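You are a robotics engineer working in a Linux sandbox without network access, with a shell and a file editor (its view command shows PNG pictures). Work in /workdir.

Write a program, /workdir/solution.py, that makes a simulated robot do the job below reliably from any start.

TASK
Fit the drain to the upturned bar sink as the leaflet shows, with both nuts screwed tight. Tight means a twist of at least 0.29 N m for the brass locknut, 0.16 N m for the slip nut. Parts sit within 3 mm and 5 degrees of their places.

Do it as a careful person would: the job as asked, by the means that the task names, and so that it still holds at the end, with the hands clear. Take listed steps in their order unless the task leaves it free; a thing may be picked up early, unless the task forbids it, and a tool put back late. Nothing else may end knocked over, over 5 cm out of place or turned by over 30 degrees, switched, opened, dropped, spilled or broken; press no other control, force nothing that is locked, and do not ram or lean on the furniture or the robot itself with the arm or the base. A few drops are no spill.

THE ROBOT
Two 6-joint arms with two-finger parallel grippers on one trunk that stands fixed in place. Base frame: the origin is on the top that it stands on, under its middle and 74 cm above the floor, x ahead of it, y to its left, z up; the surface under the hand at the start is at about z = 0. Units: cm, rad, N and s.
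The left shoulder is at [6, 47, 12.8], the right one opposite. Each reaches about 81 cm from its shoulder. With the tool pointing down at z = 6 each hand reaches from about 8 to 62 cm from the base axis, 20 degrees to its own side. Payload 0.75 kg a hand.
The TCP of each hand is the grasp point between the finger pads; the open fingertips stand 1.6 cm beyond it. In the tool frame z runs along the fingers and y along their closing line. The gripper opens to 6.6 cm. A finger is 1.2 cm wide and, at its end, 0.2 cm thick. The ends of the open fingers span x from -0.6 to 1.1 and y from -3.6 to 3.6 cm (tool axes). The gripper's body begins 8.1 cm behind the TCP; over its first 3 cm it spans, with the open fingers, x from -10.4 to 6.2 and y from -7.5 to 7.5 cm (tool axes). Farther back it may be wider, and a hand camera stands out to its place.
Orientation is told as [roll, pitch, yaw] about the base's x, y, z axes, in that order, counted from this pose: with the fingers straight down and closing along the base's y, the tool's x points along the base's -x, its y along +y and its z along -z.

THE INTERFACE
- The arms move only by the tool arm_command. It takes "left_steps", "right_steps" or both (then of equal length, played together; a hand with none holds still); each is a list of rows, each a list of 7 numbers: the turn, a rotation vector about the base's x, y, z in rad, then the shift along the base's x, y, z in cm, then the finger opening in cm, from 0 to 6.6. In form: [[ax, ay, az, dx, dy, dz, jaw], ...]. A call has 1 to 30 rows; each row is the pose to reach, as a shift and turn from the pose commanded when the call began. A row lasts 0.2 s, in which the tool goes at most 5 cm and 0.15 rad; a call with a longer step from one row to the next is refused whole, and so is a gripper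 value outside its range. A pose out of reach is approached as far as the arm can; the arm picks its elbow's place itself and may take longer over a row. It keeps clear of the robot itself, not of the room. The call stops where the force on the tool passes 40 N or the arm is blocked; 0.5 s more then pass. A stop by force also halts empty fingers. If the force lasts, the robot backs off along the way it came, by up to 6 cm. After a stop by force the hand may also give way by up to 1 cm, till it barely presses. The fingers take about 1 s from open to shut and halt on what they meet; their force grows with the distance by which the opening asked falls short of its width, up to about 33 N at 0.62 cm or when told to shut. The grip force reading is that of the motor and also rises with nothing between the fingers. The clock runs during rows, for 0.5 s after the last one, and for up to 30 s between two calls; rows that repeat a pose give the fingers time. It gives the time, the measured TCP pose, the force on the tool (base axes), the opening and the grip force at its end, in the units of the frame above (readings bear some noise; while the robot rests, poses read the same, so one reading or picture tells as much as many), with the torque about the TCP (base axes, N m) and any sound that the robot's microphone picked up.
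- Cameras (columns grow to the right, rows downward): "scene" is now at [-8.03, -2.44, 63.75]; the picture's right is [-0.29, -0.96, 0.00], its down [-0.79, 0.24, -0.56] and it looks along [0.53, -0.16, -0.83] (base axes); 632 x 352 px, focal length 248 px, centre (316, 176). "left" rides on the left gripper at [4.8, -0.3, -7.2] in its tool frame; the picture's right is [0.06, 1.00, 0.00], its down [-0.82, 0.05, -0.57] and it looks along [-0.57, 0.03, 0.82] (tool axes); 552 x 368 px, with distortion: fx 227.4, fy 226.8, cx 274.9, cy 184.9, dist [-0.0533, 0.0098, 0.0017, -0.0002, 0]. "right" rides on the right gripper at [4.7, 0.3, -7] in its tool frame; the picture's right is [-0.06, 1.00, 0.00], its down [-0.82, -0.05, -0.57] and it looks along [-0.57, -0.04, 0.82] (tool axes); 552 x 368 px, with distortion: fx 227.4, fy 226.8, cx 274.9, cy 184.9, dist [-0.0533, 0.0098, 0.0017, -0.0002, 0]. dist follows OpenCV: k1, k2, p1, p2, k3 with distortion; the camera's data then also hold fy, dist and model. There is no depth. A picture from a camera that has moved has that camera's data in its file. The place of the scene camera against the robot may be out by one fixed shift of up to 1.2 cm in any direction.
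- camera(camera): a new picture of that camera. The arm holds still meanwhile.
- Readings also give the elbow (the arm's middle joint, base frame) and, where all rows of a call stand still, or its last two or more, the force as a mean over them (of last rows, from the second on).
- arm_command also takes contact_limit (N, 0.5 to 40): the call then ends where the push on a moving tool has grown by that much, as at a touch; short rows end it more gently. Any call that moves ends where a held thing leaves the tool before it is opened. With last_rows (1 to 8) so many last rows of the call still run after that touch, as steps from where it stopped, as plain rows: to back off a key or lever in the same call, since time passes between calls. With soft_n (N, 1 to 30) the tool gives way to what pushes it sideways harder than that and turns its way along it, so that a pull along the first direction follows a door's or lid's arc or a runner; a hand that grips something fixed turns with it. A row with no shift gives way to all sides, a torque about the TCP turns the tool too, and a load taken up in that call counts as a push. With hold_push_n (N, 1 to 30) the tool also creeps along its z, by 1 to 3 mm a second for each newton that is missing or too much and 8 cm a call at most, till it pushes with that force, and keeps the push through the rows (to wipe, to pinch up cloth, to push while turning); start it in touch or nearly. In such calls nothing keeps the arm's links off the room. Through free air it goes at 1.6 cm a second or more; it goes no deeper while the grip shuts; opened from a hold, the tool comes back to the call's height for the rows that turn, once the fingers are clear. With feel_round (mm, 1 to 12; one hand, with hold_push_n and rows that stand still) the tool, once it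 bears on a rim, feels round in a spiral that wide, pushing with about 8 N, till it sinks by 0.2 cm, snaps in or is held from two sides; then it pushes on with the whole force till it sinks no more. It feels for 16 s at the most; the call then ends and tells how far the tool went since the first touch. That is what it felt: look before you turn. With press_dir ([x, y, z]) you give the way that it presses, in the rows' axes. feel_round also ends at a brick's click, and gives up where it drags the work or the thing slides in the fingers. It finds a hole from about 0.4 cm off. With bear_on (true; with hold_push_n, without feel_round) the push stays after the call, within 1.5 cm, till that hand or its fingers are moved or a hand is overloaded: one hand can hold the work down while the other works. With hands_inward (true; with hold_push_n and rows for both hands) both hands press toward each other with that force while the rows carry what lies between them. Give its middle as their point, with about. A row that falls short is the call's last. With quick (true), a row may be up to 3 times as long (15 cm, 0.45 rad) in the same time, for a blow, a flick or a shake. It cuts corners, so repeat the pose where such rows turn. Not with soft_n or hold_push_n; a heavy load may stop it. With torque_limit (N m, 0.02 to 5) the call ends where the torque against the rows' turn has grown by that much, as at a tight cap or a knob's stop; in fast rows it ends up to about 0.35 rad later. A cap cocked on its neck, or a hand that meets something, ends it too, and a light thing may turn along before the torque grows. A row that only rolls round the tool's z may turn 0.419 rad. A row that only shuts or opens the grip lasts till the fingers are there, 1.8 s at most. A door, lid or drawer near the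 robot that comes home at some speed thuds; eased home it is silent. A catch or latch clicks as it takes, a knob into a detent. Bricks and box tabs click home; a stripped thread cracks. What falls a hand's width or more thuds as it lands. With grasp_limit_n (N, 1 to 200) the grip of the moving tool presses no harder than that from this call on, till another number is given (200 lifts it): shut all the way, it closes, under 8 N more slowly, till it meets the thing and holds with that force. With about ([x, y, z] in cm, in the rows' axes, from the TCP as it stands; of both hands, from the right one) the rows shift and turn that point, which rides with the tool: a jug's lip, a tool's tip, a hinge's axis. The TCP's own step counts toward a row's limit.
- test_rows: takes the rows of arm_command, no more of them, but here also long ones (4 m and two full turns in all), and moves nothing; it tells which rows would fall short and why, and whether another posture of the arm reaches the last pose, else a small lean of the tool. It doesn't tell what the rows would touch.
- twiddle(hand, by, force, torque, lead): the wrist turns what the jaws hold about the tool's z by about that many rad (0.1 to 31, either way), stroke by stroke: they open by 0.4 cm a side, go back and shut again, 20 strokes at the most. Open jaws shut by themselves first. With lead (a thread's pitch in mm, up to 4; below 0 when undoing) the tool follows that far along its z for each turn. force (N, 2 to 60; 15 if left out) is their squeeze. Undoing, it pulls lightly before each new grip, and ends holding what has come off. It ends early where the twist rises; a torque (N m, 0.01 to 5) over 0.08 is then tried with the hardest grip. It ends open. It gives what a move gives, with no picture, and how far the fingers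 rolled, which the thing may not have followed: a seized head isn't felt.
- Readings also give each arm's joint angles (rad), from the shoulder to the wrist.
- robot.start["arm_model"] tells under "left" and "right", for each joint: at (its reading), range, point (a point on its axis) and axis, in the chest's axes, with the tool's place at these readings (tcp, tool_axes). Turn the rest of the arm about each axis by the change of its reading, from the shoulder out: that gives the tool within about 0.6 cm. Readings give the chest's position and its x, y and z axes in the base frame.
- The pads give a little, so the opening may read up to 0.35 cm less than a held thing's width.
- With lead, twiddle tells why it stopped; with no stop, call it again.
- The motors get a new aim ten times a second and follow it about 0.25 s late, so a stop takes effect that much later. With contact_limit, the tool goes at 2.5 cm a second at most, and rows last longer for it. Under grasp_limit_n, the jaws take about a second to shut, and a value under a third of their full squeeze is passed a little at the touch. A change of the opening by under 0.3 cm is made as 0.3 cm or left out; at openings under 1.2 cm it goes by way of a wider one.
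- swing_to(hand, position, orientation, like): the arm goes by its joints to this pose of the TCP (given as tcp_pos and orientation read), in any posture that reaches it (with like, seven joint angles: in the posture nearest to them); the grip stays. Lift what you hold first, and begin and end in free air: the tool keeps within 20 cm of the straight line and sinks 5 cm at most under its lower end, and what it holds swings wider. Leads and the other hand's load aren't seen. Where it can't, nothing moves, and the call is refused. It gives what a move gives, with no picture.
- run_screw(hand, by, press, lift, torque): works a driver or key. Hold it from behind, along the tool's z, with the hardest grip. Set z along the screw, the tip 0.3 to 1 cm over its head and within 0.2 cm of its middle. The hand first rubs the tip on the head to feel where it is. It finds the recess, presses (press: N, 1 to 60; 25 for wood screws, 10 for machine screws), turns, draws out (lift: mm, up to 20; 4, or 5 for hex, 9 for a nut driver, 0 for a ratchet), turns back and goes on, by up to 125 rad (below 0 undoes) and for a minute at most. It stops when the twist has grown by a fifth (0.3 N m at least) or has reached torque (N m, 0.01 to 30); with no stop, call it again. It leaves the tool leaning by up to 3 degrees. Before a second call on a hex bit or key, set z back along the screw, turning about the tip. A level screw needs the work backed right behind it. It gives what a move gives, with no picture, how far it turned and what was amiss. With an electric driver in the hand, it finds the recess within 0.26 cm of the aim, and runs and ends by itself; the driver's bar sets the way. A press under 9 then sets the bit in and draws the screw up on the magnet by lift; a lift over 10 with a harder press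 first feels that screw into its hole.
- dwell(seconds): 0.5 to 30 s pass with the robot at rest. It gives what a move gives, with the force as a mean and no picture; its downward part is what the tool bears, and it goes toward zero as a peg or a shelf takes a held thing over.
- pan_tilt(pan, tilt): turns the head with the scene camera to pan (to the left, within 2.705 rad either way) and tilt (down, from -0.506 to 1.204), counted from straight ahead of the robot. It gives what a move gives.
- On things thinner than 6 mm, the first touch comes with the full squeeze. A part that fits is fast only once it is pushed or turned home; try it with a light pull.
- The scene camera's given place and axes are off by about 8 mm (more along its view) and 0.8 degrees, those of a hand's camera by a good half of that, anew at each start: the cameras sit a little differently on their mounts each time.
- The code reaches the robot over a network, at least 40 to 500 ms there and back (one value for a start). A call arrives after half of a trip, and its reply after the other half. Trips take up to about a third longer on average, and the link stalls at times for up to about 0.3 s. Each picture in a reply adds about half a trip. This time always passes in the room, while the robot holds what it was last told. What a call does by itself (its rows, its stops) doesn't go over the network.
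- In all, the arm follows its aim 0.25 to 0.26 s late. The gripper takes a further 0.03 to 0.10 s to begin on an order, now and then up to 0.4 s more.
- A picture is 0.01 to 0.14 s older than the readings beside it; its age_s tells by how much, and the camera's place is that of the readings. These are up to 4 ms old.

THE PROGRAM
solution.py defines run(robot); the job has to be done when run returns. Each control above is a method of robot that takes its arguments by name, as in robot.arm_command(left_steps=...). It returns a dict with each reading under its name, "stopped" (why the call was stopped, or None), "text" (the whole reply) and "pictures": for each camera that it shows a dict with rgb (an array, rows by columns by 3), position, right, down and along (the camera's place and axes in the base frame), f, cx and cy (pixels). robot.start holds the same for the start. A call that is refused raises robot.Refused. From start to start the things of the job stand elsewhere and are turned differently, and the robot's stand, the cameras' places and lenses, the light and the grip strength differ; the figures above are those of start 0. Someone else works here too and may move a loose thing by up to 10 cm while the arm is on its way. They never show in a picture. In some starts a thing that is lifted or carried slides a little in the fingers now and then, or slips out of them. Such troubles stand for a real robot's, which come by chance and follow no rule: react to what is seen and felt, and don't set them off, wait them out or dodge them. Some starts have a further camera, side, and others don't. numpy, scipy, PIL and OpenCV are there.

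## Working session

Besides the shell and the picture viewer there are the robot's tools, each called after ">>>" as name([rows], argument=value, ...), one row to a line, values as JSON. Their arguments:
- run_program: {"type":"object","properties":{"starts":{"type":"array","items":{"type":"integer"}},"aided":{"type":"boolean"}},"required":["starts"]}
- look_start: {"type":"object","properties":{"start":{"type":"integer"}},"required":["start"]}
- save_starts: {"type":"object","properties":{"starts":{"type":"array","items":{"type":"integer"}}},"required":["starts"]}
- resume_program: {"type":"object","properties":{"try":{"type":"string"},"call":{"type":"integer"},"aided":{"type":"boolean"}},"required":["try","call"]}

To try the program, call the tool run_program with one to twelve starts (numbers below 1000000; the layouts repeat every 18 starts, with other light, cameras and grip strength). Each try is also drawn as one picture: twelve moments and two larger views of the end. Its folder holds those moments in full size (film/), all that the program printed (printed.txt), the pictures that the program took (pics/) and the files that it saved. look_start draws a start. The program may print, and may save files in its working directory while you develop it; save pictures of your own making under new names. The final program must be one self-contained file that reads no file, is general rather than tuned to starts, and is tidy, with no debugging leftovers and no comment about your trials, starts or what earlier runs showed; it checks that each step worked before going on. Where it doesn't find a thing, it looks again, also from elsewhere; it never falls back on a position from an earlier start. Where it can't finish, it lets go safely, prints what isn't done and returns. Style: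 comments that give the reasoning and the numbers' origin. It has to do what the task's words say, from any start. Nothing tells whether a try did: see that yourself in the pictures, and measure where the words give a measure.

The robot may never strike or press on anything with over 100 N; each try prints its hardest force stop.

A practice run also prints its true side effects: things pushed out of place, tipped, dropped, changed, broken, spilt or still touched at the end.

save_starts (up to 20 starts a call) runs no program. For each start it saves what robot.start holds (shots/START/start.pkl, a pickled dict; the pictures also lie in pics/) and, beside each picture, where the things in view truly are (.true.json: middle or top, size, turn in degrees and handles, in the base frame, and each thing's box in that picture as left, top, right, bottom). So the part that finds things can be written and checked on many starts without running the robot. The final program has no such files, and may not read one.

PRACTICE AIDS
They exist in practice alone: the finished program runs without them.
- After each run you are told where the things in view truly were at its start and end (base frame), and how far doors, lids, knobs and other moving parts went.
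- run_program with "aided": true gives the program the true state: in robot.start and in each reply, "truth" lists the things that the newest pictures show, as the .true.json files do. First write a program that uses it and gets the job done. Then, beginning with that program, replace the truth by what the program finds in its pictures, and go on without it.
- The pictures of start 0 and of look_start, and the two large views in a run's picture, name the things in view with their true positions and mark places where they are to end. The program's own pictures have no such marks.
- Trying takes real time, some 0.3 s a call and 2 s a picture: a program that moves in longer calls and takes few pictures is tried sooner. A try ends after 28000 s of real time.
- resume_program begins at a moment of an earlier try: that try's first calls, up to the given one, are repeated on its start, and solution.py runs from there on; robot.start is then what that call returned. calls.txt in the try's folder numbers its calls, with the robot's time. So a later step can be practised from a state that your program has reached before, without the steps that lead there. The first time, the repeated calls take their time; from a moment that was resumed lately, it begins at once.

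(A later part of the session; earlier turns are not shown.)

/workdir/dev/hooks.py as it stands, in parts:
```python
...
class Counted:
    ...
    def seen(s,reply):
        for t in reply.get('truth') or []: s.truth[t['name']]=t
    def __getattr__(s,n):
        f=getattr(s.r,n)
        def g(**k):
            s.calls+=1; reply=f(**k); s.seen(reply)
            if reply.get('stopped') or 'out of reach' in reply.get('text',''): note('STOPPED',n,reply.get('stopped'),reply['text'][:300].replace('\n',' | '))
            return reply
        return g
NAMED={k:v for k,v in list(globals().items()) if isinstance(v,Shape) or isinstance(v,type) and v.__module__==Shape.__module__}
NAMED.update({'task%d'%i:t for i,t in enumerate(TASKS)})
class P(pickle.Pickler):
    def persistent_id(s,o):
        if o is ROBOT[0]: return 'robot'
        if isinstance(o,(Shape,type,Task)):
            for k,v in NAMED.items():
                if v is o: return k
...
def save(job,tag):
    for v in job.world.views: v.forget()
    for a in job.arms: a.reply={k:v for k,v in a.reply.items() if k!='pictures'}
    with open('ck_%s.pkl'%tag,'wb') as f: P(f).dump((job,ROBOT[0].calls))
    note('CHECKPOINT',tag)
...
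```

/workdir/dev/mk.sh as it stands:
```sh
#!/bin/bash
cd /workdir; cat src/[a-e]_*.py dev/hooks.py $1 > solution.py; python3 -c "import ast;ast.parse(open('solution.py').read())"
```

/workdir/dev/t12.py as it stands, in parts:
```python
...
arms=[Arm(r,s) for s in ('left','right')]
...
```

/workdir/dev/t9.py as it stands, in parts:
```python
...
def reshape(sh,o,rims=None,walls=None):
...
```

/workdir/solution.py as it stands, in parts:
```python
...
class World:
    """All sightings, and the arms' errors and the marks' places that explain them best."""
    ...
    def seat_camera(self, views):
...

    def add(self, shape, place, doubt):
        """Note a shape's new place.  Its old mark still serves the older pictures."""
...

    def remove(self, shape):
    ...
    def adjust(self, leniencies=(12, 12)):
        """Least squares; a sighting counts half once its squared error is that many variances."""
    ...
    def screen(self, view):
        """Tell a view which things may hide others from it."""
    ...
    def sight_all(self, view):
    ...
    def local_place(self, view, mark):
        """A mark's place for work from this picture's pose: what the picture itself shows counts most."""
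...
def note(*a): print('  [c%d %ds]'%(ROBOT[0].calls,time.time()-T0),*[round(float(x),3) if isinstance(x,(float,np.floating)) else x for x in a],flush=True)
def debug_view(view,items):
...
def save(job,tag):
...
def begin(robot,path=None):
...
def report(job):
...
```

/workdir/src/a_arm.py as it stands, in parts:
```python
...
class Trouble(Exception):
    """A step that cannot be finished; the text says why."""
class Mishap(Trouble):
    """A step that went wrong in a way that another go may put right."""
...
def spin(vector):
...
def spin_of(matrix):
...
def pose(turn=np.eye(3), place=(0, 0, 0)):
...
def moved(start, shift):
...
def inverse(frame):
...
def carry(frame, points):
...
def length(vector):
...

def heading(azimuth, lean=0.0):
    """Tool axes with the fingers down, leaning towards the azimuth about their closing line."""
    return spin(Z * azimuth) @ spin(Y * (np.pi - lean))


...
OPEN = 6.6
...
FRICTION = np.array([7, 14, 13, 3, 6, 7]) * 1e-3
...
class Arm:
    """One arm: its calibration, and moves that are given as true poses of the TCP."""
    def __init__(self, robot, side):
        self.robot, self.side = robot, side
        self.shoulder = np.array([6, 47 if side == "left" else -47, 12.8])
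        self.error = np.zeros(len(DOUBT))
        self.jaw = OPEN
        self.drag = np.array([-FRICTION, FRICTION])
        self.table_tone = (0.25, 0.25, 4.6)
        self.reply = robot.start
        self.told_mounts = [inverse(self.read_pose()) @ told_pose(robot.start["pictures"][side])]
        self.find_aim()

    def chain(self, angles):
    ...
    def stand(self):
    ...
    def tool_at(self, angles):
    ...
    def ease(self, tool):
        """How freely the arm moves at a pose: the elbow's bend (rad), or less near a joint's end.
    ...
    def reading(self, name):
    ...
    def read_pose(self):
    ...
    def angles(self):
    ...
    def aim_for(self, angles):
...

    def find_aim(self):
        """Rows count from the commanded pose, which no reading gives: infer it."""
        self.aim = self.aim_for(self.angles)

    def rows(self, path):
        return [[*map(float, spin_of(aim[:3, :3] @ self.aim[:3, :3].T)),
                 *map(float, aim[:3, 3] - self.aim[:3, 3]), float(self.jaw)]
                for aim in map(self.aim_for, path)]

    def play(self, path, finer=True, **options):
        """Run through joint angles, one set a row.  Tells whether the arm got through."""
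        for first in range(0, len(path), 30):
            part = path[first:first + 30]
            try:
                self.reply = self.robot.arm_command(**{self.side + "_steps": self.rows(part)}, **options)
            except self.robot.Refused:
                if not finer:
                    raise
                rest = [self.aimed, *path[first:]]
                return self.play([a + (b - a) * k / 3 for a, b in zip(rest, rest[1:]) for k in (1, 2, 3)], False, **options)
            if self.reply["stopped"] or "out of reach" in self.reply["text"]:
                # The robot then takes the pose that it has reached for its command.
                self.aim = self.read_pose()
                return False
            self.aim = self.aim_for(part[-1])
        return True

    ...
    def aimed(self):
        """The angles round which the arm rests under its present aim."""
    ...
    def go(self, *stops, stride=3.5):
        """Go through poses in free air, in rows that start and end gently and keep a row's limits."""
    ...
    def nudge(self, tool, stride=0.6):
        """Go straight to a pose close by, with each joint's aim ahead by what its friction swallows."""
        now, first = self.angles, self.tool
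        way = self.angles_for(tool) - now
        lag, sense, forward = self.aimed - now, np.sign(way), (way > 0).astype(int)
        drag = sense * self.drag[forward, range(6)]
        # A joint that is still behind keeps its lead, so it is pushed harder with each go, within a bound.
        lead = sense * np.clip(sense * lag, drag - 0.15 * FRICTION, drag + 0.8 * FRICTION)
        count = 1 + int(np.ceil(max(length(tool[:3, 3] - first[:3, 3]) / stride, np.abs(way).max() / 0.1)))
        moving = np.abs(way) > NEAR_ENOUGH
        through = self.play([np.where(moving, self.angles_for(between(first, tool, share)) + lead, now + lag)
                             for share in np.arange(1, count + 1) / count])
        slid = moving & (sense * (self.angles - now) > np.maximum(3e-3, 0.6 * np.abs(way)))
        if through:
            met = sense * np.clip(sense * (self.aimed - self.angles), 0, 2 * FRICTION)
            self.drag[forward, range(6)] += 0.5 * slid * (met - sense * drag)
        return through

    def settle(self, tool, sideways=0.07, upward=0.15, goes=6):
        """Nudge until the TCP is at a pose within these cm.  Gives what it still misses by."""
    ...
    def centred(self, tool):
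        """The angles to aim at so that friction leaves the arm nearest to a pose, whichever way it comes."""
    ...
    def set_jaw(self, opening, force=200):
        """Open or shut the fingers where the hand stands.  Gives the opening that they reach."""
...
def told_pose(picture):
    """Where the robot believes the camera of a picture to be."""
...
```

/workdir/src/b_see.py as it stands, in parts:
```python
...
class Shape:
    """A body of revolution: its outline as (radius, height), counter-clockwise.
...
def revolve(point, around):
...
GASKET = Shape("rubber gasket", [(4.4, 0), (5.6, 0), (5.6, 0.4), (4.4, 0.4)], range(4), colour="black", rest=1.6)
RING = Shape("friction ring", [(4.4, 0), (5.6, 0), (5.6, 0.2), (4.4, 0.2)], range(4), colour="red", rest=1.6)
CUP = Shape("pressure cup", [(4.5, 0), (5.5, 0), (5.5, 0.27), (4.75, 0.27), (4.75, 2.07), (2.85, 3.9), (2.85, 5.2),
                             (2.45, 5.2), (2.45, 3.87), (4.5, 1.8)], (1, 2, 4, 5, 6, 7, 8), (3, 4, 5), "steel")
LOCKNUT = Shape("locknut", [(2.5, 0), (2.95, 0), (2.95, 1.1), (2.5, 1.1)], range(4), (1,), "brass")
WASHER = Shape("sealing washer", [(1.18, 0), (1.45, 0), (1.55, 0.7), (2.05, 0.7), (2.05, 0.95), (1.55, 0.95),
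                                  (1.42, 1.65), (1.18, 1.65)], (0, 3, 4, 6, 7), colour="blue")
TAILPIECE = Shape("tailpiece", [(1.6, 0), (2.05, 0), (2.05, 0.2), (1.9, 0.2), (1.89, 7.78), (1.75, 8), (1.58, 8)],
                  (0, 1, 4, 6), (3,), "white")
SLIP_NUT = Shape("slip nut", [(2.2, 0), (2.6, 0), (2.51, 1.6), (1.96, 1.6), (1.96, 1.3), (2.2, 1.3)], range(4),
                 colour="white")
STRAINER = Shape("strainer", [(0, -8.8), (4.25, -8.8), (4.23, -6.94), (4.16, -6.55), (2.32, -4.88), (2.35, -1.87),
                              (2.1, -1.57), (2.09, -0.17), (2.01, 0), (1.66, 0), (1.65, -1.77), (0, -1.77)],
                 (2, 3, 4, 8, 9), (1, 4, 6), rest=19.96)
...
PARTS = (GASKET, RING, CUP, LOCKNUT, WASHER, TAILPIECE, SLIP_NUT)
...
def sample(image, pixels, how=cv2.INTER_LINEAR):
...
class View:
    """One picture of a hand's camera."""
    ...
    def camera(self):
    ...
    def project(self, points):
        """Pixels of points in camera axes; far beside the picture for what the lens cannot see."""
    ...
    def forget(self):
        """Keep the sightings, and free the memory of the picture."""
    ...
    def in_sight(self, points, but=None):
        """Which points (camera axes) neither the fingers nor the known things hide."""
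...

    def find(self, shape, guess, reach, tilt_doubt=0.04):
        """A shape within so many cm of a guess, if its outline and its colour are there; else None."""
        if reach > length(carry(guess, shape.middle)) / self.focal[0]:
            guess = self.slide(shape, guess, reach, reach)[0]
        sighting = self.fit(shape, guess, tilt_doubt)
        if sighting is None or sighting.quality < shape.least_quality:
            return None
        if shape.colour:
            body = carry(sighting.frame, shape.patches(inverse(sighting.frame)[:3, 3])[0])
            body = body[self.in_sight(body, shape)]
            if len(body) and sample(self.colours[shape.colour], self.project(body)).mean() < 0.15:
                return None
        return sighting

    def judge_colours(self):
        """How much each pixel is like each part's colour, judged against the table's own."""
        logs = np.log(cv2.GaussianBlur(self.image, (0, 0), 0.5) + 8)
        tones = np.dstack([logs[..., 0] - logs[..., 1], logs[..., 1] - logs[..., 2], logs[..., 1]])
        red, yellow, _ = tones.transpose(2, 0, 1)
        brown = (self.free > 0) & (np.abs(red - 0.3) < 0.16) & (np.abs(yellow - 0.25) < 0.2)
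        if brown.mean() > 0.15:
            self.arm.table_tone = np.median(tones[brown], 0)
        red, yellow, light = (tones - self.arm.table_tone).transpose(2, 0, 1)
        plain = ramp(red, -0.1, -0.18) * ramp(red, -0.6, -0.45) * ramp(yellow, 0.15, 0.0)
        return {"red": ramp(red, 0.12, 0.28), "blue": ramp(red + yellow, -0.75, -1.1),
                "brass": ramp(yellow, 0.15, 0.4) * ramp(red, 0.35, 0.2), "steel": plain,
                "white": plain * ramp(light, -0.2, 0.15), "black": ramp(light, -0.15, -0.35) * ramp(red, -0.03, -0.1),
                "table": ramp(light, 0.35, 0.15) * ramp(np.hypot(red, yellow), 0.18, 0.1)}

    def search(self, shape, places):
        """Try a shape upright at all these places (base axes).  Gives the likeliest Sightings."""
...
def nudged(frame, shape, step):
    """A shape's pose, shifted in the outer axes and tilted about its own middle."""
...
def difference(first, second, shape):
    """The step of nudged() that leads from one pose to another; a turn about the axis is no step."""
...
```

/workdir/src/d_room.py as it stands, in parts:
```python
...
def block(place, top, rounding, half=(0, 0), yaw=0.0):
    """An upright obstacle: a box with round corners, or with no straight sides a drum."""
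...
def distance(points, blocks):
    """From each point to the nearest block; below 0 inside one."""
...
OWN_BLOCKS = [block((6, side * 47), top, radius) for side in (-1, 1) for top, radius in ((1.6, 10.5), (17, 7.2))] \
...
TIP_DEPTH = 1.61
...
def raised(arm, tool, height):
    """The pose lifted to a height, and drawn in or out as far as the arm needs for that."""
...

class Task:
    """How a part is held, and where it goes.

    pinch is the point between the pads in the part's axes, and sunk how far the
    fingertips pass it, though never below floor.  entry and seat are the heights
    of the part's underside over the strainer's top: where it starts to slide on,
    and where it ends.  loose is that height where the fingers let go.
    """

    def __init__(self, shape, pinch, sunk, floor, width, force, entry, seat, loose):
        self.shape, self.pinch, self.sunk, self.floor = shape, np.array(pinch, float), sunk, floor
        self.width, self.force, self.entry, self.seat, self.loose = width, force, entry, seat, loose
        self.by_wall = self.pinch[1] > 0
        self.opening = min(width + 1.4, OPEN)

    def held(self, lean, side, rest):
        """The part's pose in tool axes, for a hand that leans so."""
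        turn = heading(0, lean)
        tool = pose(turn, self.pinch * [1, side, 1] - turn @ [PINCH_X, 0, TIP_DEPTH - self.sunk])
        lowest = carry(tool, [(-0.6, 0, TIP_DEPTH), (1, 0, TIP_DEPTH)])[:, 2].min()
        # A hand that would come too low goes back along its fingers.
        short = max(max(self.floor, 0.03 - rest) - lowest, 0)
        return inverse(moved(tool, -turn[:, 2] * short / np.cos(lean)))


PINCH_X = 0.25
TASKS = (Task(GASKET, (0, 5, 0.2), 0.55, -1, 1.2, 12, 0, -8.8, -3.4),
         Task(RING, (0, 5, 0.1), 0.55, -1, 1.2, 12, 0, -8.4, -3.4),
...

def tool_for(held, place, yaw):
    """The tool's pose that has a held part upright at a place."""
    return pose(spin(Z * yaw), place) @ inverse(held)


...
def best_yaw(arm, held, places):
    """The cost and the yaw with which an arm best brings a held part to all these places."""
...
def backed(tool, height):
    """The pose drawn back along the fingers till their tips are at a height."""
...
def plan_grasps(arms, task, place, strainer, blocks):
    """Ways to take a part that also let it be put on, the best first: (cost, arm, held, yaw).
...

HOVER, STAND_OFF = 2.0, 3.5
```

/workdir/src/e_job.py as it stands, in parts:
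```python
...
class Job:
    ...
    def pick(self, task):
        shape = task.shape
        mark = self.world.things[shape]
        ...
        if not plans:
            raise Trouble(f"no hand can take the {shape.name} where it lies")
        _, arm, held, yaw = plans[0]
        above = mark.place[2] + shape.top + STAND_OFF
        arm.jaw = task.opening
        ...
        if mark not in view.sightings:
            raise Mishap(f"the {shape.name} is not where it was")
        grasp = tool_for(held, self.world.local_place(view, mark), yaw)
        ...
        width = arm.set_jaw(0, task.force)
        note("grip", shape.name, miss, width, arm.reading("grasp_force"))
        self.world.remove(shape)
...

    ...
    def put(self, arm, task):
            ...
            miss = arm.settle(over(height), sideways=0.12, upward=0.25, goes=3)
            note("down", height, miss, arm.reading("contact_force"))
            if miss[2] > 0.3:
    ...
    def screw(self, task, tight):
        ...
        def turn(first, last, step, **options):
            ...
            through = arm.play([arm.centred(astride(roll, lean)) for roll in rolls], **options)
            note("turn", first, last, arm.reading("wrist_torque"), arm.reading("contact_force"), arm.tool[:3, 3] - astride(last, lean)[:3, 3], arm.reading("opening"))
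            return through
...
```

View /workdir/runs/014_start6/film.png

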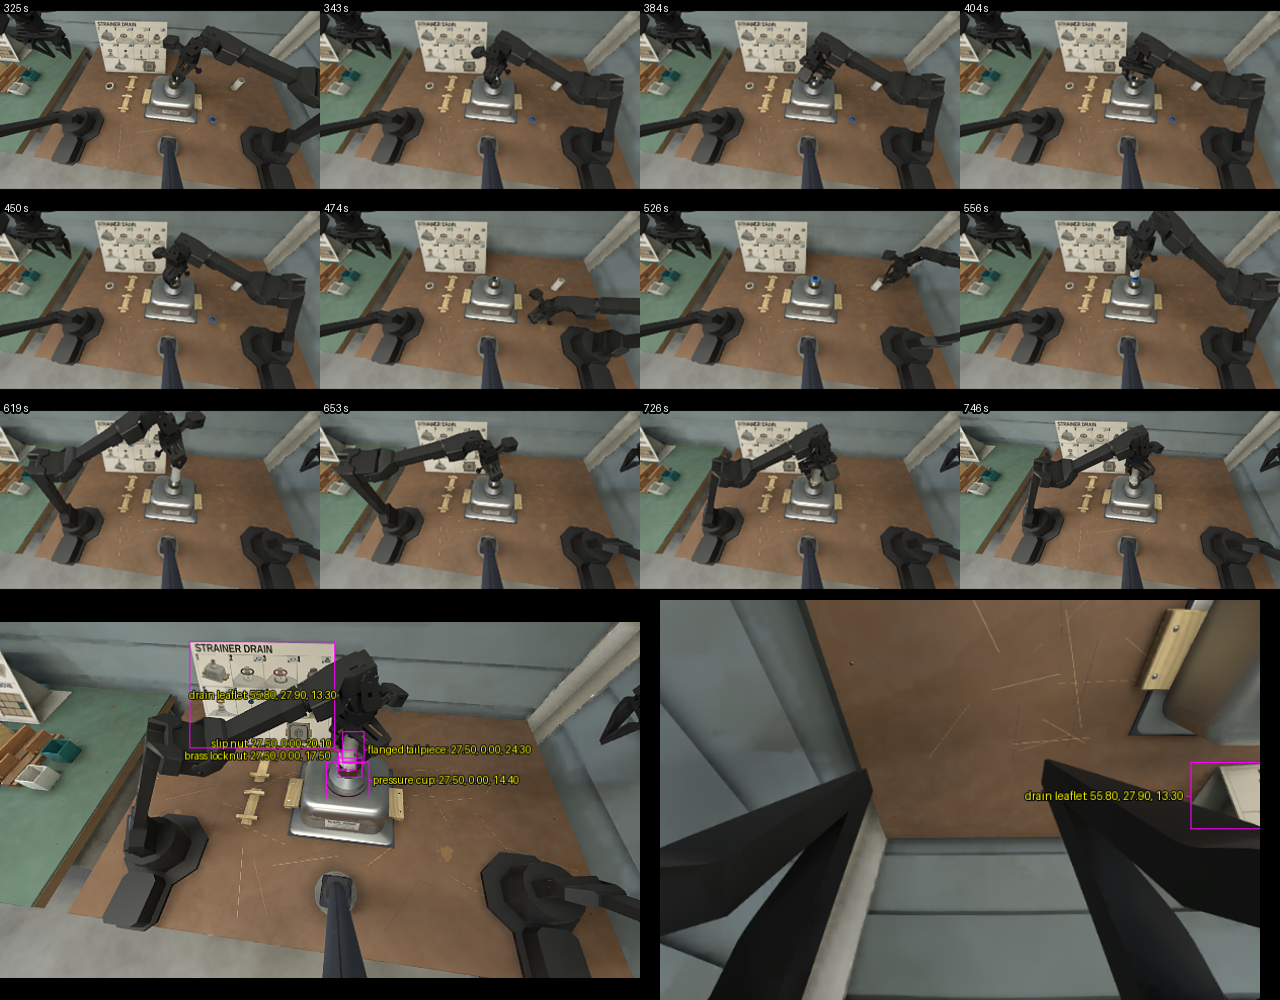

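```bash
cd /workdir; cp -r src tmp/src_v14; python3 - <<'E'
import re
def sub(path,a,b,n=1):
    s=open(path).read(); assert s.count(a)>=1,(path,a); open(path,'w').write(s.replace(a,b) if n==0 else s.replace(a,b,n))
A='src/a_arm.py'
sub(A,'''        self.told_mounts = [inverse(self.read_pose()) @ told_pose(robot.start["pictures"][side])]
        self.find_aim()
''','''        self.told_mounts = [inverse(self.read_pose()) @ told_pose(robot.start["pictures"][side])]
        self.aim, self.sure = self.aim_for(self.angles), False
''')
sub(A,'''    def find_aim(self):
        """Rows count from the commanded pose, which no reading gives: infer it."""
        self.aim = self.aim_for(self.angles)
''','''    def find_aim(self):
        """Rows count from the commanded pose, which no reading gives, and which a stop shifts.

        In free air, come to it from both sides: friction's misses cancel in the mean.
        """
        middle, swing, rests = self.aimed, 3 * FRICTION * [1, 1, -1, 1, 1, 1], []
        for sense in (1, -1):
            if not self.play([middle + sense * share * swing for share in (0.5, 1, 1, 0.6, 0.25, 0)]):
                return
            rests.append(self.angles)
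        note("aim", self.side, (np.mean(rests, 0) - middle) * 1e3, (rests[0] - rests[1]) * 500, self.drag.mean(0) * 1e3)
        self.aim, self.sure = self.aim_for(np.mean(rests, 0)), True
        self.drag -= self.drag.mean(0)
''')
sub(A,'''                self.aim = self.read_pose()
                return False''','''                self.aim, self.sure = self.read_pose(), False
                return False''')
sub(A,"drag - 0.15 * FRICTION, drag + 0.8 * FRICTION)","drag - 0.15 * FRICTION, drag + 1.5 * FRICTION)")
sub(A,"met = sense * np.clip(sense * (self.aimed - self.angles), 0, 2 * FRICTION)","met = sense * np.clip(sense * (self.aimed - self.angles), -0.5 * FRICTION, 2.5 * FRICTION)")
sub(A,'''def heading(azimuth''','''def tilt(frame):
    return np.arccos(np.clip(frame[2, 2], -1, 1))


def heading(azimuth''')

B='src/b_see.py'
sub(B,'''    def find(self, shape, guess, reach, tilt_doubt=0.04):''','''    def find(self, shape, guess, reach, tilt_doubt=0.04, lenience=0.0):''')
sub(B,"sighting.quality < shape.least_quality:","sighting.quality < shape.least_quality - lenience:")
sub(B,'''    def judge_colours(self):''','''    def find_tipped(self, shape, guess, reach, lenience=0.0):
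        """As find, for a shape that may also have tipped by up to some 25 degrees."""
        found = [self.find(shape, guess, reach, 0.12, lenience)]
        if not found[0] or found[0].quality < 0.75:
            tips = [revolve((size, 0), np.arange(count) * 2 * np.pi / count) for size, count in ((0.13, 6), (0.3, 10))]
            slid = [self.slide(shape, nudged(guess, shape, np.r_[0, 0, 0, tip[:2]]), reach, reach) for tip in np.vstack(tips)]
            found += [self.find(shape, each, 0, 0.12, lenience) for each, _ in sorted(slid, key=lambda each: -each[1])[:4]]
        return max(filter(None, found), key=lambda sighting: sighting.quality, default=None)

    def judge_colours(self):''')

D='src/d_room.py'
s=open(D).read()
i=s.index('class Task:'); j=s.index('    def held(self')
s=s[:i]+'''# Over the top of a part: where a held part waits, and where the fingertips wait for a look.
HOVER, STAND_OFF = 2.0, 3.5
# The middle of the pads' width, in tool x.
PINCH_X = 0.25
YAWS = np.arange(-np.pi, np.pi, np.pi / 18)


class Task:
    """How a part is held, and where it goes.

    pinch is the point between the pads in the part's axes, and sunk how far the
    fingertips pass it, though never below floor; the pads meet it at width, with
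    force.  Then come heights of the part's underside over the strainer's top: at
    entry it starts to slide onto base, at loose the fingers let go, and at rest it
    stays.  A nut has a thread too: (pitch, its height when home, the twist asked).
    """

    def __init__(self, shape, pinch, sunk, floor, width, force, base, entry, loose, rest, thread=None):
        self.shape, self.pinch, self.sunk, self.floor = shape, np.array(pinch, float), sunk, floor
        self.width, self.force, self.base, self.thread = width, force, base, thread
        self.entry, self.loose, self.rest = entry, loose, rest
        self.by_wall = self.pinch[1] > 0
        self.opening = min(width + 1.4, OPEN)

'''+s[j:]
i=s.index('PINCH_X = 0.25\nTASKS'); j=s.index('def tool_for')
s=s[:i]+'''# In the leaflet's order.  The rings are wider than the jaws open, so they are taken by their wall,
# and let go where the inner finger still clears the strainer's neck.
TASKS = (Task(GASKET, (0, 5, 0.2), 0.55, -1, 1.2, 12, STRAINER, 0, -3.4, -8.8),
         Task(RING, (0, 5, 0.1), 0.55, -1, 1.2, 12, STRAINER, 0, -3.4, -8.4),
         Task(CUP, (0, 0, 4.7), 0.6, 4.05, 5.7, 20, STRAINER, 0, -8.0, -8.2),
         Task(LOCKNUT, (0, 0, 0.55), 0.6, 0, 5.95, 20, STRAINER, 0, -2.1, -2.28, (0.175, -3.0, 0.29)),
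         Task(WASHER, (0, 0, 0.82), 0.35, 0.2, 4.1, 8, STRAINER, 0, -0.45, -0.7),
         Task(TAILPIECE, (0, 0, 4), 1.2, 0, 3.8, 15, WASHER, 0.95, 0.3, 0.27),
         Task(SLIP_NUT, (0, 0, 0.9), 0.6, 0.1, 5.4, 15, TAILPIECE, 8.25, 0.1, -0.06, (0.215, -0.75, 0.16)))


'''+s[j:]
s=s.replace('\n\nHOVER, STAND_OFF = 2.0, 3.5\n','') if s.endswith('HOVER, STAND_OFF = 2.0, 3.5\n') else s
open(D,'w').write(s)
E
tail -5 src/d_room.py
cat > src/e_cell.py <<'E'


# ------------------------------------------------------------------ workplace

# Poses (x, y, z, azimuth, lean) for the left hand, mirrored for the right: high above
# everything, and turned so that between them they show all of that arm's side.
SURVEY = ((27, 42, 32, 0, 0.1), (27, 44, 28, 1.2, 0.1), (38, 36, 31, 0, 0.3), (42, 16, 32, -0.8, 0.3),
          (28, 12, 33, -1.2, 0.45), (30, 24, 30, -1.2, 0.1), (17, 21, 29, -2.6, 0.1), (17, 33, 29, -1.9, 0.05))
PARK = (25, 45, 33, 0, 0.1)


def station(arm, x, y, z, azimuth, lean):
    sign = np.sign(arm.shoulder[1])
    return pose(heading(sign * azimuth, lean), (x, sign * y, z))


def bearing(arm, point):
    return np.arctan2(*(point - arm.shoulder)[1::-1])


def aimed_at(point, azimuth, lean, away):
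    """The tool's pose that shows a point so many cm from the camera, clear of the fingers."""
    turn = heading(azimuth, lean)
    return pose(turn, point - turn @ [4.75 - away * np.sin(0.3), 0, away * np.cos(0.3) - 7.15])


def spots(shape, height):
    """Where a shape may stand: anywhere on the table within the arms' reach."""
    step = 0.3 if shape is STRAINER else 0.5
    grid = np.mgrid[12:48:step, -24:24:step] if shape is STRAINER else np.mgrid[-8:70:step, -68:68:step]
    return np.c_[grid.reshape(2, -1).T, np.full(grid[0].size, height)]


class Workplace:
    """The arms and what is known of the table: finding things, and getting about among them."""

    def __init__(self, robot):
        self.robot = robot
        self.arms = [Arm(robot, side) for side in ("left", "right")]
        self.world = World(self.arms)
        self.fixtures = []
        self.load = None

    @property
    def strainer(self):
        return self.world.things[STRAINER].place

    def snap(self, arm):
        view = View(arm, self.robot.camera(camera=arm.side)["pictures"][arm.side])
        self.world.views.append(view)
        return view

    def look(self, arm, learn=True):
        """Take a picture, find in it what should be there, and learn from that."""
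        for old in self.world.views:
            old.forget()
        view = self.snap(arm)
        view.prepare()
        self.world.screen(view)
        if self.load:
            view.blockers.append((self.load.shape, inverse(arm.mount) @ self.load.held))
        if learn:
            self.world.sight_all(view)
            self.world.adjust()
        return view

    def survey(self):
        """Look over the table with both hands; find everything, and calibrate the arms on it."""
        for arm in self.arms:
            arm.go(station(arm, *PARK))
            arm.find_aim()
        for arm in self.arms:
            views = []
            for each in SURVEY:
                arm.go(station(arm, *each))
                views.append(self.snap(arm))
            arm.go(station(arm, *PARK))
            self.world.seat_camera(views)
        views = self.world.views
        for view in views:
            view.prepare()
        for shape in (STRAINER,) + PARTS:
            self.gather(views, shape)
        self.world.adjust((1e4, 1e3, 100, 30, 12, 12))
        for _ in range(2):
            for view in views:
                self.world.screen(view)
                self.world.sight_all(view)
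            self.world.adjust((30, 12, 12))
        things = self.world.things
        if STRAINER not in things:
            raise Trouble("the sink's strainer is not to be seen")
        self.add_fixture(views, things[STRAINER], sink_blocks, 0, np.arange(12, 21))
        for shape in (GASKET, RING):
            if shape in things:
                self.add_fixture(views, things[shape], rack_blocks, 1.3, (2.2, 3, 3.7, 6.3))

    def gather(self, views, shape):
        """Mark a shape where the pictures agree best; before calibration they differ by up to 5 cm."""
        others = [mark.place for mark in self.world.things.values()]
        found = [(view, sighting, (view.camera @ sighting.frame)[:3, 3]) for view in views
                 for sighting in view.search(shape, spots(shape, shape.rest))]
        found = [each for each in found if all(length((each[2] - other)[:2]) > 5 for other in others)]

        def near(place):
            return {view: (sighting, at) for view, sighting, at in sorted(found, key=lambda each: each[1].merit)
                    if length((at - place)[:2]) < 5 and sighting.merit > 0.07}
        groups = [near(place) for _, _, place in found]
        best = max(groups, key=lambda group: sum(sighting.merit**2 for sighting, _ in group.values()), default={})
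        note("gather", shape.name, [round(float(each.merit), 2) for each, _ in best.values()])
        if sum(sighting.merit**2 for sighting, _ in best.values()) > (0.06 if shape.colour else 0.02):
            place = np.median([at for _, at in best.values()], 0)
            mark = self.world.add(shape, np.r_[place[:2], shape.rest], (10, 10, 0.5 if shape is STRAINER else 0.02))
            for view, (sighting, _) in best.items():
                view.sightings[mark] = sighting

    def add_fixture(self, views, mark, blocks_at, height, radii):
        """Note the fixture under a mark, turned so that its blocks cover just what is not bare table."""
        points = np.r_[mark.place[:2], height] + np.vstack([revolve((radius, 0), YAWS) for radius in radii])
        covered = np.zeros(len(points))
        for view in views:
            own = carry(inverse(view.camera), points)
            covered += view.in_sight(own) * (0.5 - sample(view.colours["table"], view.project(own)))
        yaw = max(np.arange(0, np.pi, np.pi / 36),
                  key=lambda yaw: covered @ np.clip(0.5 - distance(points, blocks_at(mark.place, yaw)), 0, 1))
        self.fixtures.append((blocks_at, mark, yaw))

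    def viewpoint(self, arm, point, turn, lean, away):
        """A pose within easy reach that shows a point, leaning this much or as little more as needed."""
        tools = (aimed_at(point, bearing(arm, point) + turn, each, away) for each in np.arange(lean, 1.2, 0.05))
        return next((tool for tool in tools if arm.ease(tool) > 0.3), None)

    def study_strainer(self, arm):
        """Close pictures of the strainer from several sides: they calibrate the arm just where it must be exact."""
        mark, seen = self.world.things[STRAINER], 0
        for turn, lean, away in ((0.6, 0.5, 15), (0, 0.15, 17), (-0.6, 0.5, 15), (0, 0.85, 15)):
            tool = self.viewpoint(arm, self.strainer, turn, lean, away)
            if tool is not None:
                self.travel(arm, tool)
                seen += mark in self.look(arm).sightings
        note("study", arm.side, seen)
        if not seen:
            raise Trouble(f"the {arm.side} hand cannot make out the strainer")

    def hunt(self, shape, near):
        """Find a part that is not where it was: first from the poses that best show that place, then from all."""
        self.world.remove(shape)

        def remoteness(arm, tool):
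            own = carry(inverse(tool @ arm.mount), near)
            return length(own / length(own) - [0, -0.25, 0.97]) + 0.02 * length(own)
        stations = [(arm, station(arm, *each)) for arm in self.arms for each in SURVEY]
        for arm, tool in sorted(stations, key=lambda each: remoteness(*each)):
            arm.jaw = OPEN
            self.travel(arm, tool)
            view = self.look(arm)
            found = []
            for height in {0, shape.rest}:
                found += [(sighting, height) for sighting in view.search(shape, spots(shape, height))
                          if abs((view.camera @ sighting.frame)[2, 3] - height) < 0.8]
            note("hunt", [(round(float(each.merit), 2), (view.camera @ each.frame)[:3, 3]) for each, _ in found])
            debug_view(view, [(shape, each.frame) for each, _ in found])
            sighting, height = max(found, key=lambda each: each[0].merit, default=(None, 0))
            if sighting and sighting.merit > 0.25:
                mark = self.world.add(shape, np.r_[(view.camera @ sighting.frame)[:2, 3], height], (2, 2, 0.02))
                view.sightings[mark] = sighting
                self.world.adjust()
                return
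        raise Trouble(f"the {shape.name} is nowhere to be seen")

    def blocks(self, but=None):
        return OWN_BLOCKS + [each for blocks_at, mark, yaw in self.fixtures for each in blocks_at(mark.place, yaw)] \
            + [block(mark.place, mark.place[2] + shape.top, shape.radius)
               for shape, mark in self.world.things.items() if shape is not but]

    @property
    def summit(self):
        """The height of the highest thing on the table."""
        return max(each[2] for each in self.blocks()[len(OWN_BLOCKS):])

    def travel(self, arm, goal):
        """Up over everything, across, and down; the other arm makes way first."""
        for other in self.arms:
            if other is not arm:
                self.park(other)
        self.fly(arm, goal)

    def park(self, arm):
        if length(arm.tool[:3, 3] - station(arm, *PARK)[:3, 3]) > 3:
            self.fly(arm, station(arm, *PARK))

    def fly(self, arm, goal):
        # The fingertips, and whatever hangs below them, pass 3 cm over the summit.
        height = self.summit + 5 + (0.8 * self.load.shape.top if self.load else 0)
        if not arm.sure and arm.go(raised(arm, arm.tool_at(arm.aimed), height + 2)):
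            arm.find_aim()
        if not arm.go(raised(arm, arm.tool_at(arm.aimed), height), raised(arm, goal, height), goal):
            raise Mishap(f"the {arm.side} arm was stopped on its way ({arm.reply['stopped']})")
E
cat > src/f_job.py <<'E'


# ----------------------------------------------------------------------- job

class Load:
    """A part in a hand: its pose in the tool's axes, and the place that it was taken from."""

    def __init__(self, arm, task, held, origin):
        self.arm, self.task, self.shape, self.held, self.origin = arm, task, task.shape, held, origin

    @property
    def frame(self):
        return self.arm.tool @ self.held

    @property
    def pinched(self):
        """Whether the jaws stand at the part's width; the pads give by up to 0.35 cm, and nuts have corners."""
        return -0.6 < self.arm.reading("opening") - self.task.width < 0.4


class Wrench:
    """A hand astride a nut, which it turns about the nut's upright axis; a growing roll screws it down."""

    def __init__(self, arm, place):
        self.arm, self.place, self.roll, self.lean = arm, place.copy(), 0.0, 0.0
        self.sweep, self.brisk = 1.5, 0.4
        # A hand that cannot stand upright here leans, and then the whole arm has to swing round the nut.
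        while self.lean < 0.6 and min(arm.ease(self.tool(roll, self.lean)) for roll in (-self.sweep, self.sweep)) < 0.24:
            self.lean, self.sweep, self.brisk = self.lean + 0.05, 1.0, 0.13

    def tool(self, roll, lean, lift=0.0):
        turn = heading(bearing(self.arm, self.place) - roll, lean)
        return pose(turn, self.place + Z * (0.35 + lift) - turn[:, 2] * TIP_DEPTH)

    def way_in(self, clear):
        """Poses that bring the open fingers from a clear height to the nut: leaning, which reaches farther."""
        above = self.tool(0, max(self.lean, 0.5), 1.6)
        return [backed(above, clear), above, self.tool(0, max(self.lean, 0.15), 1.4), self.tool(0, self.lean)]

    def turn(self, roll, step):
        rolls = np.linspace(self.roll, roll, int(np.ceil(abs(roll - self.roll) / step)) + 1)
        through = self.arm.play([self.arm.centred(self.tool(each, self.lean)) for each in rolls])
        self.roll = roll if through else spin_of(self.tool(0, self.lean)[:3, :3] @ self.arm.tool[:3, :3].T)[2]
        note("turn", self.roll, "lag", self.arm.aimed[5] - self.arm.angles[5], self.arm.reading("wrist_torque"), self.arm.reading("contact_force"), self.arm.tool[:3, 3] - self.tool(self.roll, self.lean)[:3, 3], self.arm.reading("opening"))

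    def tighten(self, twist):
        """Turn in short steps for the rest of a stroke.  Tells whether the nut came to bear the twist."""
        # The wrist's own friction is up to 0.1 N m of the reading, and single readings chatter.
        least, borne, step = twist + 0.15, 0, 0.15
        while self.roll < self.sweep + 0.3 * (borne > 0):
            self.turn(self.roll + step, 0.05)
            torque = self.arm.reading("wrist_torque")[2]
            borne = borne + 1 if torque > least else 0
            if borne == 4:
                return True
            # The wrist winds up by about 27 N m a radian: that leads on to half as much again.
            step = max(1.5 * least - torque, 0) / 27 + 0.002 if torque > 0.22 else 0.15
        return False


class Job(Workplace):
    def __init__(self, robot):
        super().__init__(robot)
        self.done = []
        self.last_seen = {}

    def prepare(self):
        self.survey()
        for arm in self.arms[::-1]:
            self.study_strainer(arm)
        for shape in PARTS:
            if shape not in self.world.things:
                self.hunt(shape, self.strainer * [1, 1, 0])

    def fit(self, task):
        """Bring one part to its place; after a mishap, go on from how things stand."""
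        for attempt in range(7):
            try:
                if self.load and not self.load.pinched:
                    self.lose()
                if not self.load:
                    self.pick(task, attempt)
                arm = self.load.arm
                self.put(attempt)
                self.confirm(arm, task, task.rest)
                return
            except Mishap as mishap:
                print(f"Going at it again: {mishap}.")
                note("MISHAP", mishap)
        raise Trouble(f"the {task.shape.name} would not go to its place")

    def lose(self):
        self.last_seen[self.load.shape] = self.load.frame[:3, 3] * [1, 1, 0]
        self.load = None

    def pick(self, task, attempt):
        shape = task.shape
        if shape not in self.world.things:
            self.hunt(shape, self.last_seen[shape])
        mark = self.world.things[shape]
        plans = plan_grasps(self.arms, task, mark.place, self.strainer, self.blocks(but=shape))
        if not plans:
            raise Trouble(f"no hand can take the {shape.name} where it lies")
        cost, arm, held, yaw = plans[attempt // 2 % len(plans)]
        note("plan", shape.name, mark.place, arm.side, cost, np.arcsin(inverse(held)[0, 2]), yaw)
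        top = mark.place[2] + shape.top
        arm.jaw = task.opening
        self.travel(arm, backed(tool_for(held, mark.place, yaw), top + STAND_OFF))
        view = self.look(arm)
        self.last_seen[shape] = mark.place.copy()
        if mark not in view.sightings:
            debug_view(view, [(shape, inverse(view.camera) @ mark.frame)])
            self.world.remove(shape)
            raise Mishap(f"the {shape.name} is not where it was")
        grasp = tool_for(held, self.world.local_place(view, mark), yaw)
        for tool, sideways, upward in ((backed(grasp, top + 0.7), 0.07, 0.3), (grasp, 0.1, 0.1)):
            arm.nudge(tool)
            miss = arm.settle(tool, sideways, upward)
            if length(miss[:2]) > 0.3 or abs(miss[2]) > upward + 0.25:
                note("miss", miss)
                arm.go(backed(grasp, top + STAND_OFF), stride=1.5)
                arm.sure = False
                raise Mishap(f"the fingers did not get down to the {shape.name}")
        arm.set_jaw(0, task.force)
        note("grip", shape.name, miss, arm.reading("opening"), arm.reading("grasp_force"))
        self.world.remove(shape)
        load = Load(arm, task, held, mark.place.copy())
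        if not load.pinched:
            arm.set_jaw(task.opening)
            arm.go(backed(grasp, top + STAND_OFF), stride=1.5)
            raise Mishap(f"the fingers missed the {shape.name}")
        self.load = load
        arm.go(backed(grasp, top + STAND_OFF), stride=1.5)
        self.check_load(self.look(arm))

    def check_load(self, view):
        """Measure how the part sits in the fingers now.  Gives how far it has slid, in cm."""
        load, mount = self.load, self.load.arm.mount
        if not load.pinched:
            debug_view(view, [])
            raise Mishap(f"the {load.shape.name} slipped out of the fingers")
        view.blockers = [each for each in view.blockers if each[0] is not load.shape]
        # The jaws show that the part is there, so a fainter outline will do.
        sighting = view.find_tipped(load.shape, inverse(mount) @ load.held, 0.9, lenience=0.17)
        debug_view(view, [(load.shape, sighting.frame if sighting else inverse(mount) @ load.held)])
        if sighting is None:
            note("held not seen")
            return 0.0
        before, load.held = load.held, mount @ sighting.frame
        slide = difference(before, load.held, load.shape)
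        note("held", slide, sighting.quality)
        # A part's turn about its own axis means nothing, and is kept as it was.
        return length(slide[:3]) + length(slide[3:]) * load.shape.radius

    def put(self, attempt):
        load = self.load
        arm, task = load.arm, load.task
        base = self.world.things[task.base]
        axis = base.place

        def over(height):
            return tool_for(load.held, np.r_[axis[:2], self.strainer[2] + height], yaw)

        def plan_yaw():
            cost, yaw = best_yaw(arm, load.held, [self.strainer + Z * (task.entry + HOVER), self.strainer + Z * task.loose])
            if cost == np.inf:
                self.set_down()
                raise Mishap(f"the {task.shape.name} has turned too far in the fingers")
            return yaw
        yaw = plan_yaw()
        # First to one side, where the camera sees past the part to what it goes on.
        hover, aside = over(task.entry + HOVER), 0 if task.by_wall else task.shape.radius + 2.5
        self.travel(arm, max((moved(hover, hover[:3, 1] * side * aside) for side in (-1, 1)), key=arm.ease))
        view = self.look(arm)
        if self.check_load(view) > 0.3:
            yaw = plan_yaw()
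        axis = self.world.local_place(view, base)
        note("axis", axis, base.place, base in view.sightings)
        # If the part has not gone on where the pictures say, try a little way round about.
        axis = axis + 0.12 * (attempt > 2) * spin(Z * 2.1 * attempt) @ X
        arm.nudge(over(task.entry + HOVER), stride=1.0)
        for _ in range(3):
            arm.nudge(over(task.entry + 0.6))
            note("over", arm.settle(over(task.entry + 0.6), upward=0.2))
            if self.check_load(self.look(arm, learn=False)) < 0.15:
                break
        if not self.lower(over):
            arm.nudge(over(task.entry + HOVER))
            raise Mishap(f"the {task.shape.name} would not slide on")
        arm.set_jaw(task.width + 0.6 if task.by_wall else task.opening)
        self.load = None
        self.last_seen[task.shape] = axis * [1, 1, 0]
        tool = arm.tool
        clear = self.strainer[2] + max(0, task.loose + task.shape.top) + 2
        arm.nudge(moved(tool, Z * (clear - tool[2, 3] + TIP_DEPTH)) if task.by_wall else backed(tool, clear))

    def lower(self, over):
        """Slide the held part down its axis in short steps.  Tells whether a picture shows it all the way on."""
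        arm, task = self.load.arm, self.load.task
        top = task.entry + 0.6
        for height in np.linspace(top, task.loose, int(np.ceil((top - task.loose) / 0.8)) + 1)[1:]:
            # Where it catches, it is rocked a little to each side.
            for rock in (0 * X, X, Y, -X, -Y):
                arm.nudge(moved(over(height), 0.15 * rock))
                miss = arm.settle(moved(over(height), 0.15 * rock), sideways=0.12, upward=0.25, goes=3)
                note("down", height, miss, arm.reading("contact_force"))
                if not self.load.pinched:
                    raise Mishap(f"the {task.shape.name} slipped out of the fingers")
                if miss[2] < 0.35:
                    break
            else:
                return False
        for _ in range(3):
            self.check_load(self.look(arm, learn=False))
            frame = self.load.frame
            miss = frame[:3, 3] - (over(task.loose) @ self.load.held)[:3, 3]
            note("let go?", miss, tilt(frame))
            if length(miss[:2]) < 0.3 and miss[2] < 0.3 and tilt(frame) < 0.07:
                return True
            arm.nudge(over(task.loose))
            arm.settle(over(task.loose), sideways=0.12, upward=0.25, goes=3)
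        return False

    def set_down(self):
        """Put the held part back where it came from, as level as the hand can."""
        load, arm = self.load, self.load.arm
        yaw = min(YAWS, key=lambda yaw: -min(arm.ease(tool_for(load.held, load.origin, yaw)), 0.5))
        tool = tool_for(load.held, load.origin + 0.1 * Z, yaw)
        self.travel(arm, moved(tool, Z * STAND_OFF))
        arm.nudge(tool)
        arm.settle(tool, goes=3)
        arm.set_jaw(load.task.opening)
        self.lose()
        arm.go(backed(tool, load.origin[2] + load.shape.top + STAND_OFF), stride=1.5)

    def confirm(self, arm, task, height):
        """Look at a part on the sink, and mark it there if it sits as it should."""
        shape = task.shape
        self.world.remove(shape)
        for turn in (0, 0.5, -0.5):
            place = self.strainer + Z * height
            point = place + Z * (shape.top if shape.top > 3 else 0)
            tool = self.viewpoint(arm, point, turn, 0.3, 22 if shape.radius > 5 else 15)
            if tool is None:
                continue
            arm.jaw = OPEN
            arm.go(tool)
            view = self.look(arm)
            sighting = view.find_tipped(shape, inverse(view.camera) @ pose(place=place), 0.9)
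            debug_view(view, [(shape, sighting.frame if sighting else inverse(view.camera) @ pose(place=place))])
            if sighting is None:
                note("seat: not seen")
                continue
            frame = view.camera @ sighting.frame
            miss = frame[:3, 3] - self.strainer - Z * height
            note("seat", shape.name, miss, tilt(frame), sighting.quality)
            if length(miss[:2]) < 0.27 and abs(miss[2]) < 0.27 and tilt(frame) < 0.07:
                view.sightings[self.world.add(shape, frame[:3, 3], (0.3, 0.3, 0.3))] = sighting
                self.world.adjust()
                return
        raise Trouble(f"the {shape.name} does not sit in its place")

    def screw(self, task):
        """Run a nut down its thread stroke by stroke, then tighten it."""
        shape, mark = task.shape, self.world.things[task.shape]
        pitch, home, twist = task.thread
        # The nearer arm; of two that are about as near, the one that is already there.
        arm = min(self.arms, key=lambda each: length(each.shoulder - mark.place) + 0.02 * length(each.tool[:3, 3] - mark.place))
        wrench, clear = Wrench(arm, mark.place), self.summit + 2.5
        note("screw", arm.side, wrench.lean, arm.ease(wrench.tool(wrench.sweep, wrench.lean)))
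        arm.jaw = OPEN
        self.travel(arm, wrench.way_in(clear)[0])
        wrench.place = self.world.local_place(self.look(arm), mark)
        for tool in wrench.way_in(clear)[1:]:
            arm.nudge(tool)
            note("in", arm.settle(tool, goes=3))
        self.world.remove(shape)
        heights, tight = [], False
        # It ends when the nut is tight, or when four strokes have not brought it down by one stroke's worth.
        while not tight and (len(heights) < 5 or heights[-5] - heights[-1] > pitch * wrench.sweep / np.pi):
            wrench.turn(-wrench.sweep, wrench.brisk)
            view = self.look(arm, learn=False)
            sighting = view.find(shape, inverse(view.camera) @ pose(place=wrench.place), 0.3)
            if sighting:
                wrench.place[2] = (view.camera @ sighting.frame)[2, 3]
                note("nut", (view.camera @ sighting.frame)[:3, 3] - self.strainer, tilt(view.camera @ sighting.frame), sighting.quality)
            heights.append(max(wrench.place[2] - self.strainer[2], home - 0.2))
            # Briskly and with a light grip while the seat is surely some way off: the picture is good to 0.04 cm.
            free = min((heights[-1] - home - 0.06) / pitch * 2 * np.pi, 2 * wrench.sweep)
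            if free > 0.5:
                arm.set_jaw(0, 12)
                wrench.turn(free - wrench.sweep, wrench.brisk)
            if wrench.roll < wrench.sweep - 0.2:
                arm.set_jaw(0)
                tight = wrench.tighten(twist)
            wrench.place[2] -= pitch * (wrench.roll + wrench.sweep) / (2 * np.pi)
            arm.set_jaw(OPEN)
        wrench.turn(0, wrench.brisk)
        for tool in wrench.way_in(clear)[-2::-1]:
            arm.nudge(tool, stride=1.0)
        if not tight:
            raise Trouble(f"the {shape.name} turns without coming tight")
        self.confirm(arm, task, home)

    def finish(self):
        """Let go of anything still held, and take both hands clear."""
        try:
            if self.load and self.load.pinched:
                self.set_down()
            self.load = None
            for arm in self.arms:
                arm.jaw = OPEN
                self.park(arm)
        except (Trouble, self.robot.Refused) as trouble:
            print(f"The hands may not be clear: {trouble}.")
E
rm src/e_job.py
sed -i 's/\[a-e\]/[a-f]/' dev/mk.sh dev/t12.py dev/t13.py
cat > dev/r1.py <<'E'
def work(job,first=0,screwed=True):
    try:
        for k,task in list(enumerate(TASKS))[first:]:
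            if k>first or screwed:
                job.fit(task); save(job,'%d'%(k+1))
            if task.thread: job.screw(task); save(job,'%ds'%(k+1))
        print('ALL DONE')
    except Trouble as t:
        note('TROUBLE',t); save(job,'trouble')
    job.finish()
def run(robot):
    job=begin(robot)
    job.prepare(); report(job); save(job,'0')
    work(job)
E
dev/mk.sh dev/r1.py; python3 -m pyflakes solution.py 2>/dev/null | head; python3 dev/t12.py 6
```

```text
        room = np.array([elbow_room(arm, tool, hand, blocks) for tool in tools])
        # The hand is steered to a millimetre at the part, but only to a centimetre on its way.
        if room[0] > 0.3 and room[1:].min() > 1 and min(arm.ease(tool) for tool in tools) > 0.15:
            ranked.append((cost + 4 * (np.maximum(1 - room / [3, 4, 4, 4, 4], 0)**2).sum(), arm, held, yaw))
    return sorted(ranked, key=lambda plan: plan[0])
layout 6 [27.4   0.   19.96]
   rubber gasket   [22.  27.5] left cost 1.16 lean 0.0 yaw -0.00 q [-0.73 -0.2   2.52  0.    0.82 -0.73] room 1.4 top spare 0.62 4.6s
   friction ring   [37.  27.5] left cost 1.44 lean 0.0 yaw -3.14 q [-0.67  0.3   1.87 -0.    0.97  2.47] room 1.4 top spare 0.62 2.5s
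   pressure cup    [ 50.2 -13.3] right cost 0.24 lean 0.2 yaw 1.05 q [ 0.62  0.65  1.17  0.09  1.13 -0.46] room 5.0 top spare 0.45 0.5s
   locknut         [  8.4 -31.2] right cost 0.56 lean -0.2 yaw 1.40 q [ 1.41 -0.19  2.59  0.    0.94  0.02] room 4.1 top spare 0.54 1.2s
   sealing washer  [ 17.3 -23.2] right cost 0.10 lean 0.1 yaw 0.52 q [ 1.17 -0.08  2.43 -0.09  0.71  0.71] room 3.3 top spare 0.47 1.2s
   tailpiece       [ 41.2 -39.1] right cost 0.27 lean 0.2 yaw 1.05 q [ 0.14  0.12  2.09  0.22  0.82 -1.05] room 17.5 top spare 0.47 0.4s
   slip nut        [32.4 40.9] left cost 0.53 lean 0.4 yaw 0.35 q [-0.44 -0.14  2.59  0.62  0.49 -1.31] room 4.8 top spare 0.59 0.2s
```

```bash
cd /workdir; python3 - <<'E'
s=open('dev/hooks.py').read()
s=s.replace("        for t in reply.get('truth') or []: s.truth[t['name']]=t\n","""        for t in reply.get('truth') or []:
            o=s.truth.get(t['name'])
            if o and (np.linalg.norm(np.subtract(o['centre'],t['centre']))>0.8 or abs(o['tilt']-t['tilt'])>2): print('      truth c%d'%s.calls,t['name'],t['centre'],t['tilt'],flush=True)
            elif o: continue
            s.truth[t['name']]=t
""")
s=s.replace("    for a in job.arms: a.reply=","    for a in job.arms: a.reply=")
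s=s.replace("isinstance(v,type) and v.__module__==Shape.__module__}","isinstance(v,type) and v.__module__==Shape.__module__ or k in ('sink_blocks','rack_blocks')}")
s=s.replace("if isinstance(o,(Shape,type,Task)):","if isinstance(o,(Shape,type,Task,type(sink_blocks))):")
open('dev/hooks.py','w').write(s)
s=open('src/f_job.py').read()
s=s.replace("        # A part's turn about its own axis means nothing, and is kept as it was.\n","")
open('src/f_job.py','w').write(s)
E
dev/mk.sh dev/r1.py
```

```text
(no output)
```

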